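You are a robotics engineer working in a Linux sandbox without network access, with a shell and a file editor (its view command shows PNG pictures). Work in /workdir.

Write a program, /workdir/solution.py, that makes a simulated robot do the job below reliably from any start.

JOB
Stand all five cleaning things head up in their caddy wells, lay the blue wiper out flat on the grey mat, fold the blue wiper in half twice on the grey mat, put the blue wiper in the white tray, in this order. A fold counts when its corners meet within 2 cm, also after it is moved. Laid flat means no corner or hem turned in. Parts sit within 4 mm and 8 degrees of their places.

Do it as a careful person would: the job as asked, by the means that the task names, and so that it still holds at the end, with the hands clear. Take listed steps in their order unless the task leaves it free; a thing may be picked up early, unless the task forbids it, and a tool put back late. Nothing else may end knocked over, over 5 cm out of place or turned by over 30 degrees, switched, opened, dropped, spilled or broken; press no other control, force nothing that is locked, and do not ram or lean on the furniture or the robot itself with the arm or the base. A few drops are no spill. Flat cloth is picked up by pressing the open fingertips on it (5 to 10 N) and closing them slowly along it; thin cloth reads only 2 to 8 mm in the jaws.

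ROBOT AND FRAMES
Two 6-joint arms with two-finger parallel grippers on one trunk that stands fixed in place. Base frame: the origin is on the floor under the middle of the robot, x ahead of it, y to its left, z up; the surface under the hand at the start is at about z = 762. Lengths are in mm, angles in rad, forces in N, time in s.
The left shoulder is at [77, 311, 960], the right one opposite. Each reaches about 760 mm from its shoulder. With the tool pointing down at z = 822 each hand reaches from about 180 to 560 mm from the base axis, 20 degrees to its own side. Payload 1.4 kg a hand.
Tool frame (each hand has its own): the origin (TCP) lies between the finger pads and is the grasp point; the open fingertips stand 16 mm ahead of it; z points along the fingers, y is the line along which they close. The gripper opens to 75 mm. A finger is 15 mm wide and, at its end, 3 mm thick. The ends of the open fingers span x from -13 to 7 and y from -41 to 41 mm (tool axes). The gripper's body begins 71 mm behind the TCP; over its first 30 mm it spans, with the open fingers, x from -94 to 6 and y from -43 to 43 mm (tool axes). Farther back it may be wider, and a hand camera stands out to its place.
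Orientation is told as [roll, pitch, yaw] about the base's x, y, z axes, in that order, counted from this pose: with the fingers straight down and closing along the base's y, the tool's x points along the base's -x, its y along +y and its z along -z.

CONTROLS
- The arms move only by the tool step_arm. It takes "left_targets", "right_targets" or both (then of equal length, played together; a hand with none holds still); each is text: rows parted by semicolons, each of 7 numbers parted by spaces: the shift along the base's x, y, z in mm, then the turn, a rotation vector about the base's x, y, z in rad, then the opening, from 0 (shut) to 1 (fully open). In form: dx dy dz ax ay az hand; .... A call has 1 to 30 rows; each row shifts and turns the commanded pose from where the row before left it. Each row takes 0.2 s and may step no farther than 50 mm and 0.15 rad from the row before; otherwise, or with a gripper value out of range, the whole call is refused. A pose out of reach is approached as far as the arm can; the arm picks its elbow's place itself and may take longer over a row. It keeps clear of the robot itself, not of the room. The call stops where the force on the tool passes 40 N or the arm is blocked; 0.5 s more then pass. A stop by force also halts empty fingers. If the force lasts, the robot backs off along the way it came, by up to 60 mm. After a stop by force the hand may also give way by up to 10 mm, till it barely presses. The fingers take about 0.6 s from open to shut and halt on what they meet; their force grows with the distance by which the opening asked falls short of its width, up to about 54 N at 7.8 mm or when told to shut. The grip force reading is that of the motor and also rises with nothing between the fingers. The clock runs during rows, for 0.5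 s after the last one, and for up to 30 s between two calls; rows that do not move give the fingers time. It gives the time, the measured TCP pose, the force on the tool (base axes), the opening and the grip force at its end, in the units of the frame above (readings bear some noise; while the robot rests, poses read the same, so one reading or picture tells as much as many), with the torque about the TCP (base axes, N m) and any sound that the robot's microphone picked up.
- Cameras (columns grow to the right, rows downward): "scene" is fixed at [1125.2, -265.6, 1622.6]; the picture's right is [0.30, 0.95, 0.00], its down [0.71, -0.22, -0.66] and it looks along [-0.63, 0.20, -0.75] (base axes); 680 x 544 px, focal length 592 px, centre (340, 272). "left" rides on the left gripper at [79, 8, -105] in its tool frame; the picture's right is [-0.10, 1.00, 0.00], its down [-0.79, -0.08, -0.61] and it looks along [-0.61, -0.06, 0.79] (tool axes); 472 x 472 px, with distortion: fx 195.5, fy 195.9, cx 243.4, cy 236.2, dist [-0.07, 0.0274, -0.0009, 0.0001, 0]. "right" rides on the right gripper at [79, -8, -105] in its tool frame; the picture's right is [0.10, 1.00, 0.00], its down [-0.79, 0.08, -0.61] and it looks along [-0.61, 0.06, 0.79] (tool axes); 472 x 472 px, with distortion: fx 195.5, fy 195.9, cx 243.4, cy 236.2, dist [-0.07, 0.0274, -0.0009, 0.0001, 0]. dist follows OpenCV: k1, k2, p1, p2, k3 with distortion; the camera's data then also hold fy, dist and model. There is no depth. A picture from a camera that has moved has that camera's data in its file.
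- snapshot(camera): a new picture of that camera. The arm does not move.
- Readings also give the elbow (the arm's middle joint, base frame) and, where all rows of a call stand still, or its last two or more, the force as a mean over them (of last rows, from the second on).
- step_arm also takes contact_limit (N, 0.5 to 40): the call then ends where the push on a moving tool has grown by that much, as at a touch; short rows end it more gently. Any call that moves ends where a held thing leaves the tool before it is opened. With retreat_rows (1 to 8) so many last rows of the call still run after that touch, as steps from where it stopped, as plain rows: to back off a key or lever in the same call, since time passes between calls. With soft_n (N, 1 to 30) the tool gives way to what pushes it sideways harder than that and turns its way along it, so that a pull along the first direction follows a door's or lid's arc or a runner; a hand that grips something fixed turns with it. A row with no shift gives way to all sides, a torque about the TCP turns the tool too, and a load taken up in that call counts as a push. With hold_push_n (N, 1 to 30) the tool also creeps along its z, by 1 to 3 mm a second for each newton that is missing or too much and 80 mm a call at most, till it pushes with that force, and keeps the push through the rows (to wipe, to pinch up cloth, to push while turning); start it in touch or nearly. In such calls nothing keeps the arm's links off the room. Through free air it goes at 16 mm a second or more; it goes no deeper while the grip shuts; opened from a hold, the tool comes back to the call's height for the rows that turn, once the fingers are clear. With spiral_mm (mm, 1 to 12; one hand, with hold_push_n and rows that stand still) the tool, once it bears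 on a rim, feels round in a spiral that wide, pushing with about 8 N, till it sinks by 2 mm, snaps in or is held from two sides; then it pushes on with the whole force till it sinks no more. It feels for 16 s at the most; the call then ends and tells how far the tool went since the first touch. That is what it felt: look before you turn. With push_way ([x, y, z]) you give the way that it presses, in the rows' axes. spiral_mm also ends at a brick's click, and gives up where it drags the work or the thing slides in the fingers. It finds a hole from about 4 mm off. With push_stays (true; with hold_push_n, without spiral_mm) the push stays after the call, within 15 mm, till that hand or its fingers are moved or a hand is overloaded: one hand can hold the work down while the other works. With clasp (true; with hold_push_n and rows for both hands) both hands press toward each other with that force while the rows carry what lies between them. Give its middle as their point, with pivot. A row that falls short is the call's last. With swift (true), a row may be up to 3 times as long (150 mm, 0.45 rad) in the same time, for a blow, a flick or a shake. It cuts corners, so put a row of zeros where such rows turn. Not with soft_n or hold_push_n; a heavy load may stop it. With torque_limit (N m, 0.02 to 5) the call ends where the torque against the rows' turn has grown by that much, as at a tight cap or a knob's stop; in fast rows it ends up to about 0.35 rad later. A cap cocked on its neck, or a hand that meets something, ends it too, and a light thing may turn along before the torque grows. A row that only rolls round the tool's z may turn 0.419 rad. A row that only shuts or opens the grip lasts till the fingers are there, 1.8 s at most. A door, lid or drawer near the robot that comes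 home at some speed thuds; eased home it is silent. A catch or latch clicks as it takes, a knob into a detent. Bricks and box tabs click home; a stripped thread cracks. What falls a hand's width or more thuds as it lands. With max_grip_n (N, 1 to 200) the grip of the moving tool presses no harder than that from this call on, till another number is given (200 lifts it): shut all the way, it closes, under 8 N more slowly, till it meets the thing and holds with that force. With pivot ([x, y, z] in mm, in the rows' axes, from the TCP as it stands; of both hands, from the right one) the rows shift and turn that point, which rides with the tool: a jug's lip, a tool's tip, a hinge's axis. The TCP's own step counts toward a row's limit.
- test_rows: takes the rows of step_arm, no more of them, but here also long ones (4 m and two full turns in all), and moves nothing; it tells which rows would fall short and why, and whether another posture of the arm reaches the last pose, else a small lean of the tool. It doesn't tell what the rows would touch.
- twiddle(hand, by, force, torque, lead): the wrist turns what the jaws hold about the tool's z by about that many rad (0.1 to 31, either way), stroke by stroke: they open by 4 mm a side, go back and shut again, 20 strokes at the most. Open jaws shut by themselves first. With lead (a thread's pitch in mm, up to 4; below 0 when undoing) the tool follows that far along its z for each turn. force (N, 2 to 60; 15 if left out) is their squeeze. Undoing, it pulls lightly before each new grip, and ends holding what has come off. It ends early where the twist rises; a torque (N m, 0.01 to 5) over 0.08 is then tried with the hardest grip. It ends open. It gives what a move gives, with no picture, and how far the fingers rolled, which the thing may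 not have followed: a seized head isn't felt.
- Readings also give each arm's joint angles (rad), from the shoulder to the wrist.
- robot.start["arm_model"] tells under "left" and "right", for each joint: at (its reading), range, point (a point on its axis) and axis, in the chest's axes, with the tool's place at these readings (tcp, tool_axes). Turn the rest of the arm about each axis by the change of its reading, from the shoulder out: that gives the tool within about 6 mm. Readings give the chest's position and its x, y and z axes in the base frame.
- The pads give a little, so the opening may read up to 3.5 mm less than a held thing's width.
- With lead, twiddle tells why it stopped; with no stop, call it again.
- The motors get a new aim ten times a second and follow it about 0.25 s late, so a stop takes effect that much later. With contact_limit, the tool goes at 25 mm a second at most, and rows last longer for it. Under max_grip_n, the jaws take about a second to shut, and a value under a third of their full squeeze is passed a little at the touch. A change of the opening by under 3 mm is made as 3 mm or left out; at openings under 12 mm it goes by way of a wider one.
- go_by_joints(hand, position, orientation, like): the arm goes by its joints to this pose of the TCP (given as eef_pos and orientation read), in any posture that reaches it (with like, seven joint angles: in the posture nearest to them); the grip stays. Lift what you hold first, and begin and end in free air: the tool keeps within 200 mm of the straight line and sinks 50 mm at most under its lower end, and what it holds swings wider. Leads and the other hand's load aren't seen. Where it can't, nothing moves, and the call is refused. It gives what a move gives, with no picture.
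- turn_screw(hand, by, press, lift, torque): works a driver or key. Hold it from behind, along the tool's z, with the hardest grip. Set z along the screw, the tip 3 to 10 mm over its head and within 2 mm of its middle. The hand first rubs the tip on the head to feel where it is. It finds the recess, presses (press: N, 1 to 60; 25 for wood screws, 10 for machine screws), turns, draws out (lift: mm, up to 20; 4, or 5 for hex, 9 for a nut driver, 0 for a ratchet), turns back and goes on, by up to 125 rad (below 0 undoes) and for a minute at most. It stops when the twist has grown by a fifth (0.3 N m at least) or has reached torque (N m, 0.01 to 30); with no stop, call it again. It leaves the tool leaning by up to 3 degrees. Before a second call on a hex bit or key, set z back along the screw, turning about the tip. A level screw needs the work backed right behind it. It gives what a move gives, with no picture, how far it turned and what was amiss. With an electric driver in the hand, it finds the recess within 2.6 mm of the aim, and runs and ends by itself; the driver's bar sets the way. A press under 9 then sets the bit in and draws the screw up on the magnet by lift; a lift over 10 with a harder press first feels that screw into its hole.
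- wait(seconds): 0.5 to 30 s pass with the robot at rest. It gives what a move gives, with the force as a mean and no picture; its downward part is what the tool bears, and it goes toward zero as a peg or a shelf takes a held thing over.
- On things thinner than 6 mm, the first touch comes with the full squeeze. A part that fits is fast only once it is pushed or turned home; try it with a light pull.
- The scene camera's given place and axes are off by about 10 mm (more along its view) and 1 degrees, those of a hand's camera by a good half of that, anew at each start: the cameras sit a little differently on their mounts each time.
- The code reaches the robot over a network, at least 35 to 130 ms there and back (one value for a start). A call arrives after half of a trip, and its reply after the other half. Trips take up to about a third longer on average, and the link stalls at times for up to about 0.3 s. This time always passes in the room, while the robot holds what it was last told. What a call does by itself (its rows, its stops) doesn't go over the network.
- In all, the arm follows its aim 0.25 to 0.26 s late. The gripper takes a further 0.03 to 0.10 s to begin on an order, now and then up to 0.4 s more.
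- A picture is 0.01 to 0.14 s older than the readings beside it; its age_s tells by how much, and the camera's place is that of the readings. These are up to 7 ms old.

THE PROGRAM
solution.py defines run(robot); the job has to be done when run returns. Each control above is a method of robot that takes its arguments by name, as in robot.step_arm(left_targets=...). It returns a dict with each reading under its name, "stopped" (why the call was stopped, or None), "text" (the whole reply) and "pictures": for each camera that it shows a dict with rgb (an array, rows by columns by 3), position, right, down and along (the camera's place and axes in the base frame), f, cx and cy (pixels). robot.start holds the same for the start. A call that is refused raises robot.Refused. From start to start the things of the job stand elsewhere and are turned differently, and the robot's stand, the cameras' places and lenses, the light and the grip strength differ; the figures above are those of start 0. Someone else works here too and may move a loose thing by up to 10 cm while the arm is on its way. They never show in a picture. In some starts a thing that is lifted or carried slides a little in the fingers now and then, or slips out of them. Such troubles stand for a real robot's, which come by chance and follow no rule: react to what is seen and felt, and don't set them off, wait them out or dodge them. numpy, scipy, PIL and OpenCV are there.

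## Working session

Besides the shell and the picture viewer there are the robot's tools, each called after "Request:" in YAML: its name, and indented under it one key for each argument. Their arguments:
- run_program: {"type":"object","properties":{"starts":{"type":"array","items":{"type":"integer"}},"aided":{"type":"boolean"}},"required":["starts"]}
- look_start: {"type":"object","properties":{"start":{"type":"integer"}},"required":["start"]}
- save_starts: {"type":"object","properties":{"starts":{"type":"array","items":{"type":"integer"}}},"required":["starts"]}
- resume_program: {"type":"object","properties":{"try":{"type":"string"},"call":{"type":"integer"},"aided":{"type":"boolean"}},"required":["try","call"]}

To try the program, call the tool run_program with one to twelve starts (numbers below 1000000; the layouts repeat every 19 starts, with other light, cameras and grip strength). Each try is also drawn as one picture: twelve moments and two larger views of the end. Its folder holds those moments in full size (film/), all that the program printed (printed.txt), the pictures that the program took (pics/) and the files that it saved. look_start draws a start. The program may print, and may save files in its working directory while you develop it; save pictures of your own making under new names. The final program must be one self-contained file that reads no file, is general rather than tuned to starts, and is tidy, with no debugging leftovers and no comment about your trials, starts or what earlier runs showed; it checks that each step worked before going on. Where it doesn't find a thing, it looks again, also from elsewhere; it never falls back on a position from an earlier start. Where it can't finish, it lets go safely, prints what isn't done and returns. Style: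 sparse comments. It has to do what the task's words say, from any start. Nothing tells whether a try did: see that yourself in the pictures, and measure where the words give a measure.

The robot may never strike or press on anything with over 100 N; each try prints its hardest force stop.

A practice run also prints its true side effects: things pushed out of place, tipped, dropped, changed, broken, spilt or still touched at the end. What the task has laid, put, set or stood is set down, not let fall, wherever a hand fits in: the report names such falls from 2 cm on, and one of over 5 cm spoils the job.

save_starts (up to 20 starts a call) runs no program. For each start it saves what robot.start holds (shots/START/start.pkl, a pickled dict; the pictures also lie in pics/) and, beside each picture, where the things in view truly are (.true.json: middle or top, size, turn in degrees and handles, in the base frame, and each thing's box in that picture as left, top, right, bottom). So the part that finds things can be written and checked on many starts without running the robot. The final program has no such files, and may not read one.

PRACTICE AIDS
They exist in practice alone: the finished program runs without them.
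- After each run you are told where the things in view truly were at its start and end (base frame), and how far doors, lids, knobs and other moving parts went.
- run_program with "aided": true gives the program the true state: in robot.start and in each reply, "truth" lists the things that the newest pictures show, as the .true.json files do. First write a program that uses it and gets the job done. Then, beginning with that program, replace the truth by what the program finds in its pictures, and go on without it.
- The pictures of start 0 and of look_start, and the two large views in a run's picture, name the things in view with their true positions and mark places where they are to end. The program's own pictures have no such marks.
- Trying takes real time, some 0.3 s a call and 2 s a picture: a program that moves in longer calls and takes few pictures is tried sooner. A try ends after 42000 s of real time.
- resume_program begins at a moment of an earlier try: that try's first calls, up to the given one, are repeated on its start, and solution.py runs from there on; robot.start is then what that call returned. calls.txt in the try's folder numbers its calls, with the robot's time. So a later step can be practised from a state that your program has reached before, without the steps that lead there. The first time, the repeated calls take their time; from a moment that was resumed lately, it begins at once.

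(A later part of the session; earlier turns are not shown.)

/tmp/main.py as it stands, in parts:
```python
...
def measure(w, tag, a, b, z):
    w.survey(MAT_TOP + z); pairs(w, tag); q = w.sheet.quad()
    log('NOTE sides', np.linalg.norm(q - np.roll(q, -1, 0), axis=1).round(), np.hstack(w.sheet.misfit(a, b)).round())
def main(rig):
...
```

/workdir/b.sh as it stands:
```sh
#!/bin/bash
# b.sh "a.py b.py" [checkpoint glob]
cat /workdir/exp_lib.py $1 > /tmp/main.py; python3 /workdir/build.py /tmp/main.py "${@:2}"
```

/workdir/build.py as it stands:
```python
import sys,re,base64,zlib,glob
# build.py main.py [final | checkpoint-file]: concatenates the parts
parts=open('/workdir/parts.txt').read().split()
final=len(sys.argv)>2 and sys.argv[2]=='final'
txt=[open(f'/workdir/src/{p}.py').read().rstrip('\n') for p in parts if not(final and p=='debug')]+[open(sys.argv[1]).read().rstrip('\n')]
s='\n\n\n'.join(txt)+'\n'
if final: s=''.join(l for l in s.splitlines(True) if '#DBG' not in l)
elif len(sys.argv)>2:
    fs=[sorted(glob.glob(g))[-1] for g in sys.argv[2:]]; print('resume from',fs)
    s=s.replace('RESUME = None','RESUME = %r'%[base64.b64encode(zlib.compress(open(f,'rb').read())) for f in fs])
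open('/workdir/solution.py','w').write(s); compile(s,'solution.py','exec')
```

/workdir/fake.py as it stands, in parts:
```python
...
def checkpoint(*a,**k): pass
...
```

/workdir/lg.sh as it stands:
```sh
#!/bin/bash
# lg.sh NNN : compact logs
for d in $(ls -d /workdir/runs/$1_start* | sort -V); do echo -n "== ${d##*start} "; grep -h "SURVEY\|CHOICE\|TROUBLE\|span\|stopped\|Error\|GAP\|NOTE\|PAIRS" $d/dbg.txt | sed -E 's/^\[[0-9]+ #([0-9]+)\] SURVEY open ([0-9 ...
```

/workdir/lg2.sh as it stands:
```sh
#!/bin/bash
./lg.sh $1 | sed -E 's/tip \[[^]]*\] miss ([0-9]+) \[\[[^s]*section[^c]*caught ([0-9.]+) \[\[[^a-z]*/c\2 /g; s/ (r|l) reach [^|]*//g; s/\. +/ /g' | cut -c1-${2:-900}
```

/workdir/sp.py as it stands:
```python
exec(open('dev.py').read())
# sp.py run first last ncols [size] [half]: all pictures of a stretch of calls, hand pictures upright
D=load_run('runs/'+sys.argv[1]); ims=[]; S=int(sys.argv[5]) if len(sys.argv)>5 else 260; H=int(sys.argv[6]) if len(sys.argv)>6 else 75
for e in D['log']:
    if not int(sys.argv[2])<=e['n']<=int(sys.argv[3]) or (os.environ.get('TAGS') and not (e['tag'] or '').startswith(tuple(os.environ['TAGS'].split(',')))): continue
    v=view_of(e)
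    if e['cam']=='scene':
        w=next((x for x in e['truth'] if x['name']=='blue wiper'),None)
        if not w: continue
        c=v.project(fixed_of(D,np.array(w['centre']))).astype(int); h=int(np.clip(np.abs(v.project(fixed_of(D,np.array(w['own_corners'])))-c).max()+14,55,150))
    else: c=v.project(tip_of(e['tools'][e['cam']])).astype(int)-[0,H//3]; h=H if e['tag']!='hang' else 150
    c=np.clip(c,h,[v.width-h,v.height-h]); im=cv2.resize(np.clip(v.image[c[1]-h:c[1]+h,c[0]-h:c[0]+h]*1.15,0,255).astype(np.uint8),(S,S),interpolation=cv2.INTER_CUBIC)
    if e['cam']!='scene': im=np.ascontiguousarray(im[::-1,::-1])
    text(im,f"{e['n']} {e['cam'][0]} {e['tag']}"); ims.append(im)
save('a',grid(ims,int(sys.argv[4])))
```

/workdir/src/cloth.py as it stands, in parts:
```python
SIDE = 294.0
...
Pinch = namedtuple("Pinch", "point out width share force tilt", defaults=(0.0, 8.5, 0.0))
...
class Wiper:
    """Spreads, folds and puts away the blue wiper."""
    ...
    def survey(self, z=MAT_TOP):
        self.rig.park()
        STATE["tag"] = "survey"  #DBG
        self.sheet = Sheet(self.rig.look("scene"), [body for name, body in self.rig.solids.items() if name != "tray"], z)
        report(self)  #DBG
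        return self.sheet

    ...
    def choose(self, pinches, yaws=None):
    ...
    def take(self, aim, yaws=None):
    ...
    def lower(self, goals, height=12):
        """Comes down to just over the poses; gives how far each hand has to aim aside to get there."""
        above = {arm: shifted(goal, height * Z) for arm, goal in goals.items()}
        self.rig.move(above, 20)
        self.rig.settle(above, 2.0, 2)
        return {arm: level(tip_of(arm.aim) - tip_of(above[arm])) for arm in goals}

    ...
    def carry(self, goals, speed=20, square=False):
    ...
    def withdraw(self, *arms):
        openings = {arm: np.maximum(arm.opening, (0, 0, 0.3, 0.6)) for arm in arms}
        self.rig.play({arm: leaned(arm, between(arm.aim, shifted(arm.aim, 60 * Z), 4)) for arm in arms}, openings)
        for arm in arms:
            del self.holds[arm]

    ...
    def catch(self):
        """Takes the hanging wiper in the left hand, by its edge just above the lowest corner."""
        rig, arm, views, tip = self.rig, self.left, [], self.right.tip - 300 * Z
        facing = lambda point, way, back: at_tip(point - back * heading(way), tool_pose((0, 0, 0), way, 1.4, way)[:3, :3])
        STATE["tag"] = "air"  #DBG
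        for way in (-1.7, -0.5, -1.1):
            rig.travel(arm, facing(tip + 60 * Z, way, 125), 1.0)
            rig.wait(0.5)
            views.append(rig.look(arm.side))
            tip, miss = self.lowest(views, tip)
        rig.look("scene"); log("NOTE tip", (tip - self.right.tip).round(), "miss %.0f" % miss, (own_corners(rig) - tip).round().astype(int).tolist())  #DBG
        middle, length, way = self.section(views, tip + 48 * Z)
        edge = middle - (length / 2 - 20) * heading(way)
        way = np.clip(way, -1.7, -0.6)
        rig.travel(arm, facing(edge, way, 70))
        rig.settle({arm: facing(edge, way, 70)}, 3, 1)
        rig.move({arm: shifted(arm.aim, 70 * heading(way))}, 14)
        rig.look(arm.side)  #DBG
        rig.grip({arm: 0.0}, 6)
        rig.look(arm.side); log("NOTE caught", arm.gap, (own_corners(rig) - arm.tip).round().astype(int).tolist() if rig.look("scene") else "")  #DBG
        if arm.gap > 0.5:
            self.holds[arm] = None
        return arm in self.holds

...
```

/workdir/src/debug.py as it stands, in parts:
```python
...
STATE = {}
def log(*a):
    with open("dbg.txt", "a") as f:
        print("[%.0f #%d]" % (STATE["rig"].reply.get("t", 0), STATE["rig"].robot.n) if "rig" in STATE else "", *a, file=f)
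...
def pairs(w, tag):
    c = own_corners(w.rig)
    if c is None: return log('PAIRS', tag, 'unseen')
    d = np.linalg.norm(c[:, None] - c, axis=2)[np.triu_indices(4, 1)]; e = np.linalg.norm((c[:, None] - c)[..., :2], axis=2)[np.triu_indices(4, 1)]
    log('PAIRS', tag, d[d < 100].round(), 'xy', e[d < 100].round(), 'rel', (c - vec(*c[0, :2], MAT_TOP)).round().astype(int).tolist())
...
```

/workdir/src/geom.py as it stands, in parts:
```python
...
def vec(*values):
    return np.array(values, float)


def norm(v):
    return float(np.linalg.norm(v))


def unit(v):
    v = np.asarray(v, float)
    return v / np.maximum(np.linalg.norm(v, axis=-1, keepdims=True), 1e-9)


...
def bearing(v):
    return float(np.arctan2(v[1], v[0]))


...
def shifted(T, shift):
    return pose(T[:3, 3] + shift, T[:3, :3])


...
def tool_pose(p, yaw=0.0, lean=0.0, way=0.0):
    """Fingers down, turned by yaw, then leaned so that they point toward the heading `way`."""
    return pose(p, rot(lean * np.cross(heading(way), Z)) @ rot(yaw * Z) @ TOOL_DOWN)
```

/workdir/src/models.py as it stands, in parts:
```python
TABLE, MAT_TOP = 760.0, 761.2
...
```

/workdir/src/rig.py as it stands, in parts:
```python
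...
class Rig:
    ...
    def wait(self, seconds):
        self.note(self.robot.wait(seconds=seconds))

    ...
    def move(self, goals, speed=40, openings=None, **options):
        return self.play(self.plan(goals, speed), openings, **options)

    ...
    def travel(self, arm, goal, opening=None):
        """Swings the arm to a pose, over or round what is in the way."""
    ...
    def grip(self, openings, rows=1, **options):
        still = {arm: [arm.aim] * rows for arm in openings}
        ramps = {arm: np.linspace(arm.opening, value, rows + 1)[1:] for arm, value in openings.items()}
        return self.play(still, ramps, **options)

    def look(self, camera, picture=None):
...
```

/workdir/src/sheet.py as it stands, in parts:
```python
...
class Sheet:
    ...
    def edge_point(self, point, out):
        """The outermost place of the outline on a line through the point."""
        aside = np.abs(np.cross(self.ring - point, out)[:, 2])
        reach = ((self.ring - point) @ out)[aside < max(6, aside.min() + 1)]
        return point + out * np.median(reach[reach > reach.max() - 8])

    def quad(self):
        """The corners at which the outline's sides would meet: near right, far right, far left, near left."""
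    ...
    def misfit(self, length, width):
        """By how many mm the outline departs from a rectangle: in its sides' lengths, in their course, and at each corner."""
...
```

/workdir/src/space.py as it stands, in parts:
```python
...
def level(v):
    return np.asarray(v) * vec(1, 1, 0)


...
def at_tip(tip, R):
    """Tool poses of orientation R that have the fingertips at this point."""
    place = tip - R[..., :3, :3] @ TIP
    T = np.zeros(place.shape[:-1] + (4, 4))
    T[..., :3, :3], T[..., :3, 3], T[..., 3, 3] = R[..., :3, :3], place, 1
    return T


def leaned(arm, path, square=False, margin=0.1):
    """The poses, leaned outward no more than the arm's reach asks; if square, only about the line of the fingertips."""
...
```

View /workdir/v/a.png

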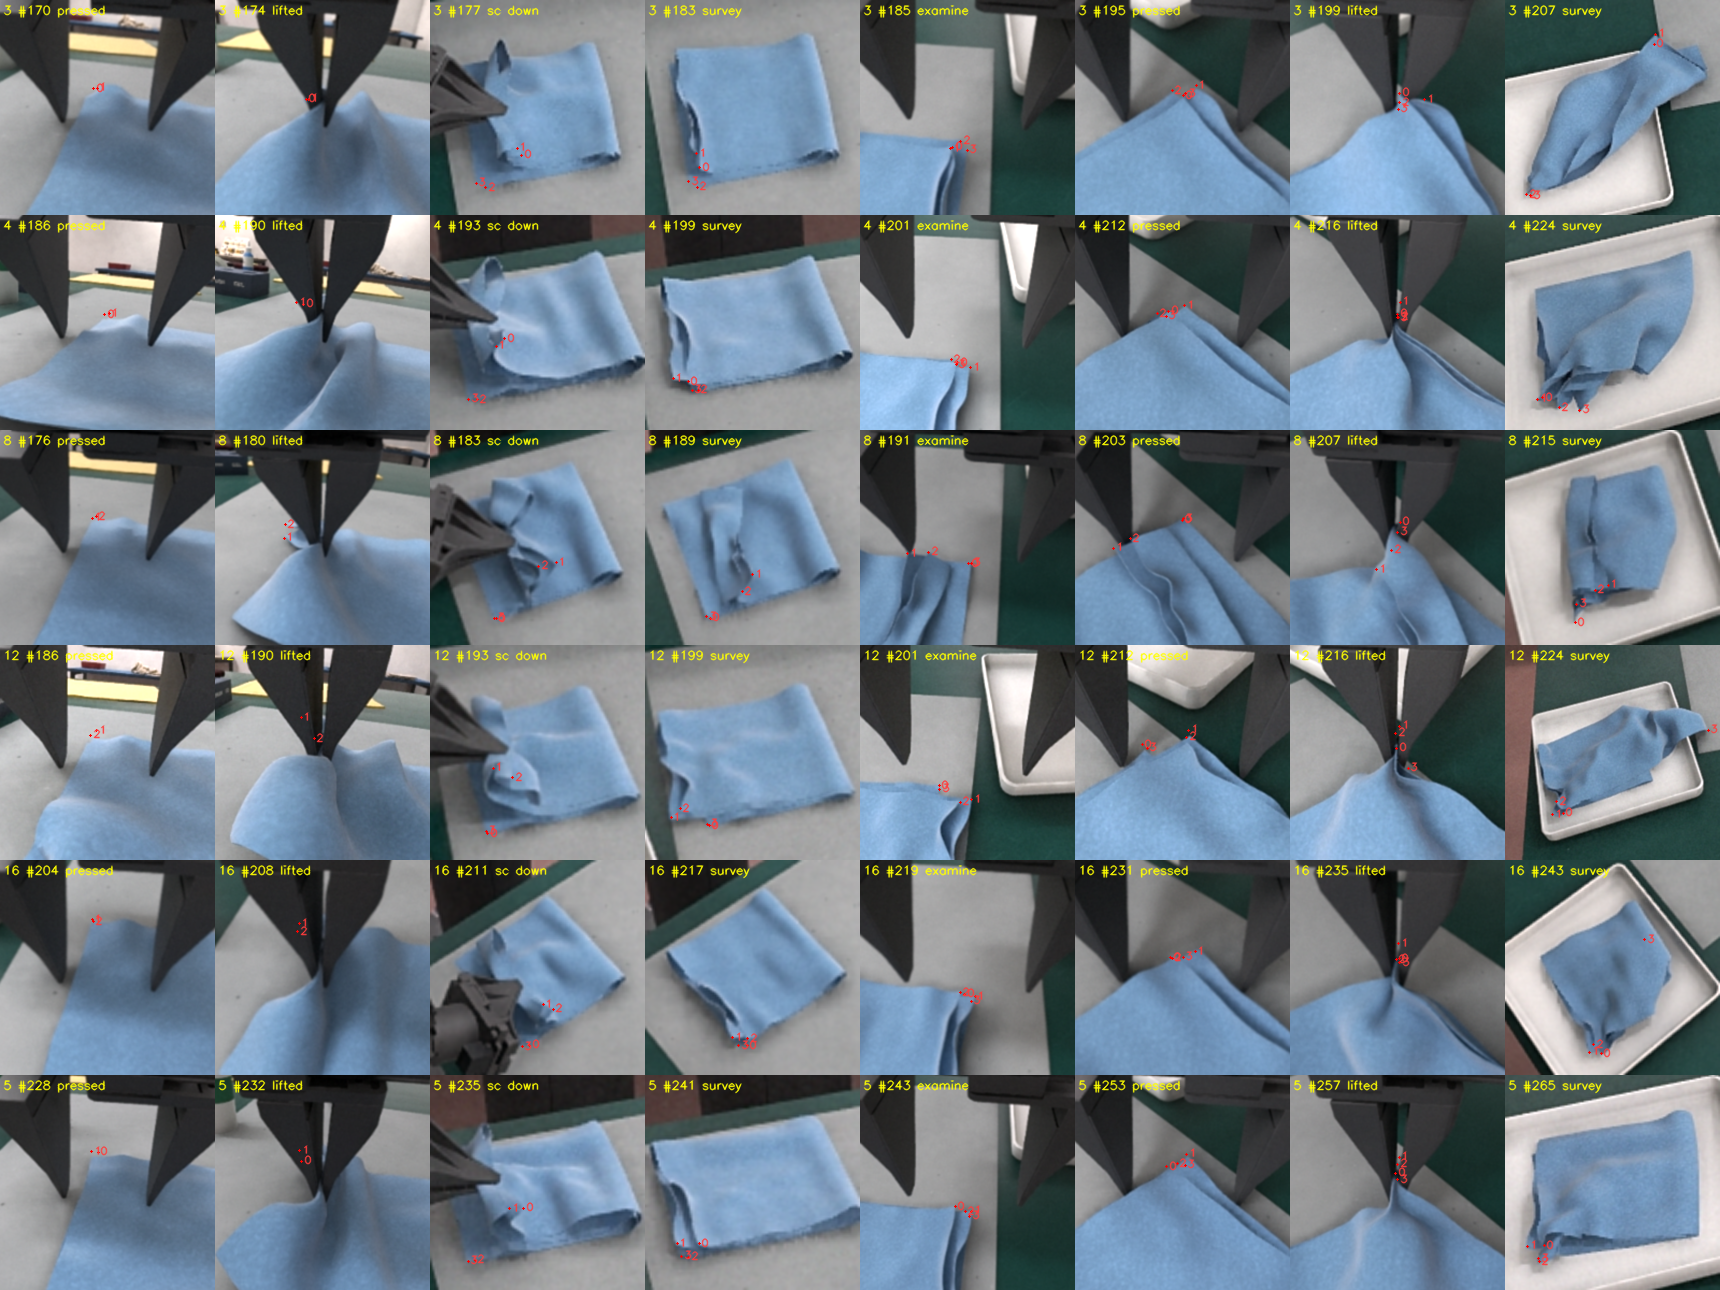

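```bash
cd /workdir; ls runs/057_start*/cp_*half.pkl; cat > exp_m.py <<'EOF'
def measure(w, tag, a, b, z):
    w.survey(MAT_TOP + z); pairs(w, tag); q = w.sheet.quad()
    log('NOTE sides', np.linalg.norm(q - np.roll(q, -1, 0), axis=1).round(), np.hstack(w.sheet.misfit(a, b)).round())
def snap(rig, tag, *cams):
    STATE['tag'] = tag
    for c in cams: rig.look(c)
def main(rig):
    w = Wiper(rig); arm = rig.right; w.survey(MAT_TOP + 2); pairs(w, 'half')
    def midline(sheet):
        q = sheet.quad(); near, far = (q[0] + q[3]) / 2, (q[1] + q[2]) / 2; way = unit(far - near)
        return sheet.edge_point(near, -way), way
    def first(sheet):
        near, way = midline(sheet); return {arm: Pinch(near + 9 * way, np.cross(Z, way), 42)}
    w.take(first, {arm: 0.0}); near, way = midline(w.sheet)
    T = w.holds[arm][1]
    w.carry({arm: shifted(T, 38 * Z + 8 * way)}, 10); snap(rig, 'tent', 'scene', 'right')
    rig.grip({arm: 0.4}, 3); w.withdraw(arm); snap(rig, 'left', 'scene', 'right')
    pinch = Pinch(near + 68 * way, np.cross(Z, way), 60)
    poses = w.choose({arm: pinch}, {arm: 0.0})[arm]
    rig.travel(arm, shifted(poses[0], 10 * Z), 0.8); lag = w.lower({arm: poses[1]}, 30)[arm]
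    rig.move({arm: shifted(poses[1], lag + 3 * Z)}, 8); snap(rig, 'astride', 'right'); log('NOTE tip', arm.tip - pinch.point)
    rig.grip({arm: 0.0}, 8); w.holds[arm] = None; snap(rig, 'shut', 'right'); log('NOTE gap', arm.gap)
    w.carry({arm: shifted(poses[1], 150 * Z)}, 15); snap(rig, 'hang', 'scene', 'right')
    centre = w.mat + vec(-20, -40, 0); out = unit(level(centre - arm.chain.base)); end = centre - 55 * out
    def at(back, z):
        return at_tip(end + back * out + z * Z, tool_pose((0, 0, 0), bearing(out) - np.pi / 2, np.interp(z, (30, 120), (0.9, 0.3)), bearing(out))[:3, :3])
    drop, drag = 120, 70
    steps = ((drop + drag, drop + 25), (drop + drag, drop + 10), (drop + drag - 60, drop - 21), (drag - 25, 40), (drag - 48, 22), (0, 10))
    path = leaned(arm, [at(*s) for s in steps])
    w.carry({arm: path[0]}, 15); rig.wait(1); snap(rig, 'hang', 'scene')
    w.carry({arm: path[1:]}, 15); snap(rig, 'down', 'scene', 'right')
    rig.grip({arm: 0.25}, 3); rig.move({arm: shifted(arm.aim, -40 * out + 3 * Z)}, 8); w.withdraw(arm)
    measure(w, 'quarter', SIDE / 2, SIDE / 2, 4); checkpoint(rig, 'quarter')
EOF
./b.sh exp_m.py 'runs/057_start*/cp_*half.pkl'
```

```text
runs/057_start12/cp_0179_half.pkl
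runs/057_start14/cp_0179_half.pkl
runs/057_start16/cp_0198_half.pkl
runs/057_start17/cp_0263_half.pkl
runs/057_start3/cp_0163_half.pkl
runs/057_start4/cp_0179_half.pkl
runs/057_start5/cp_0221_half.pkl
runs/057_start7/cp_0159_half.pkl
runs/057_start8/cp_0171_half.pkl
resume from ['runs/057_start8/cp_0171_half.pkl']
```

Request:
resume_program:
  try: "057_start7"
  call: 159
  aided: true

```text
start 7: the program ran to its end; ended at 266 s after 3 calls; force stops 0; side effects: none; picture: runs/058_start7/film.png
truly, at the start (base frame, mm): cleaning caddy middle [527.0, 471.0, 778.0], turned -147.0 degrees; alcohol dispenser middle [405.0, 338.0, 806.0], turned -57.0 degrees; swab tube middle [371.0, 465.0, 803.0], turned -90.0 degrees; flux pen middle [244.0, 432.0, 777.0], turned 0.0 degrees; board brush middle [288.0, 425.0, 776.0], turned -3.0 degrees; cleaning gel bottle middle [229.0, 342.0, 804.0], turned -93.0 degrees; blue wiper middle [313.0, -239.0, 779.0], its own corners [[264.0, -199.0, 761.0], [279.0, -318.0, 770.0], [318.0, -296.0, 789.0], [380.0, -165.0, 761.0]], 27% lying open; grey mat top [405.0, 100.0, 762.0], turned -90.0 degrees; wiper tray top [618.0, -209.0, 764.0], turned -77.0 degrees; white tray middle [618.0, -209.0, 772.0], turned -77.0 degrees
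truly, at the end (base frame, mm): cleaning caddy middle [527.0, 471.0, 778.0], turned -147.0 degrees; alcohol dispenser middle [405.0, 338.0, 806.0], turned -57.0 degrees; swab tube middle [371.0, 465.0, 803.0], turned -90.0 degrees; flux pen middle [244.0, 432.0, 777.0], turned 0.0 degrees; board brush middle [288.0, 425.0, 776.0], turned -3.0 degrees; cleaning gel bottle middle [229.0, 342.0, 804.0], turned -93.0 degrees; blue wiper middle [398.0, 31.0, 764.0], its own corners [[466.0, 177.0, 764.0], [467.0, 173.0, 764.0], [472.0, -111.0, 764.0], [466.0, -113.0, 761.0]], 52% lying open; grey mat top [405.0, 100.0, 762.0], turned -90.0 degrees; wiper tray top [618.0, -209.0, 764.0], turned -77.0 degrees; white tray middle [618.0, -209.0, 772.0], turned -77.0 degrees
EXCEPTION
```

```bash
cd /workdir; ./lg2.sh 058; rm -f v/a.png; python3 sp.py 058_start7 0 999 6 290 100
```

```text
== 7 |#172 0.52 half [4 7] xy [4 6] 
```

View /workdir/v/a.png

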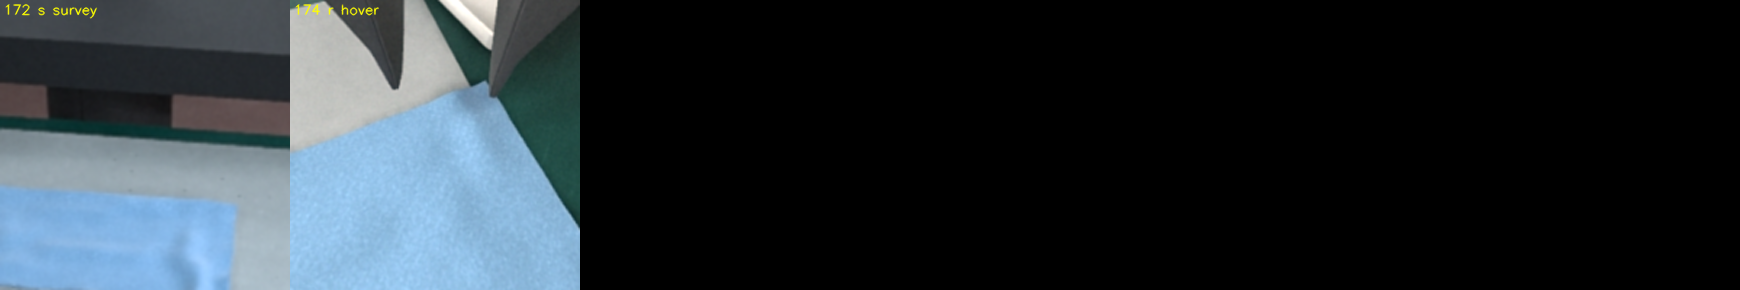

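```bash
cd /workdir && cat exp_m.py && cat b.sh && wc -l src/*.py
```

```text
def measure(w, tag, a, b, z):
    w.survey(MAT_TOP + z); pairs(w, tag); q = w.sheet.quad()
    log('NOTE sides', np.linalg.norm(q - np.roll(q, -1, 0), axis=1).round(), np.hstack(w.sheet.misfit(a, b)).round())
def snap(rig, tag, *cams):
    STATE['tag'] = tag
    for c in cams: rig.look(c)
def main(rig):
    w = Wiper(rig); arm = rig.right; w.survey(MAT_TOP + 2); pairs(w, 'half')
    def midline(sheet):
        q = sheet.quad(); near, far = (q[0] + q[3]) / 2, (q[1] + q[2]) / 2; way = unit(far - near)
        return sheet.edge_point(near, -way), way
    def first(sheet):
        near, way = midline(sheet); return {arm: Pinch(near + 9 * way, np.cross(Z, way), 42)}
    w.take(first, {arm: 0.0}); near, way = midline(w.sheet)
    T = w.holds[arm][1]
    w.carry({arm: shifted(T, 38 * Z + 8 * way)}, 10); snap(rig, 'tent', 'scene', 'right')
    rig.grip({arm: 0.4}, 3); w.withdraw(arm); snap(rig, 'left', 'scene', 'right')
    pinch = Pinch(near + 68 * way, np.cross(Z, way), 60)
    poses = w.choose({arm: pinch}, {arm: 0.0})[arm]
    rig.travel(arm, shifted(poses[0], 10 * Z), 0.8); lag = w.lower({arm: poses[1]}, 30)[arm]
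    rig.move({arm: shifted(poses[1], lag + 3 * Z)}, 8); snap(rig, 'astride', 'right'); log('NOTE tip', arm.tip - pinch.point)
    rig.grip({arm: 0.0}, 8); w.holds[arm] = None; snap(rig, 'shut', 'right'); log('NOTE gap', arm.gap)
    w.carry({arm: shifted(poses[1], 150 * Z)}, 15); snap(rig, 'hang', 'scene', 'right')
    centre = w.mat + vec(-20, -40, 0); out = unit(level(centre - arm.chain.base)); end = centre - 55 * out
    def at(back, z):
        return at_tip(end + back * out + z * Z, tool_pose((0, 0, 0), bearing(out) - np.pi / 2, np.interp(z, (30, 120), (0.9, 0.3)), bearing(out))[:3, :3])
    drop, drag = 120, 70
    steps = ((drop + drag, drop + 25), (drop + drag, drop + 10), (drop + drag - 60, drop - 21), (drag - 25, 40), (drag - 48, 22), (0, 10))
    path = leaned(arm, [at(*s) for s in steps])
    w.carry({arm: path[0]}, 15); rig.wait(1); snap(rig, 'hang', 'scene')
    w.carry({arm: path[1:]}, 15); snap(rig, 'down', 'scene', 'right')
    rig.grip({arm: 0.25}, 3); rig.move({arm: shifted(arm.aim, -40 * out + 3 * Z)}, 8); w.withdraw(arm)
    measure(w, 'quarter', SIDE / 2, SIDE / 2, 4); checkpoint(rig, 'quarter')
#!/bin/bash
# b.sh "a.py b.py" [checkpoint glob]
cat /workdir/exp_lib.py $1 > /tmp/main.py; python3 /workdir/build.py /tmp/main.py "${@:2}"
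  143 src/arm.py
  115 src/cam.py
  552 src/cloth.py
   83 src/debug.py
   78 src/geom.py
   86 src/kin.py
   32 src/lab.py
   37 src/models.py
  261 src/rig.py
  167 src/shape.py
   95 src/sheet.py
   51 src/space.py
 1700 total
```

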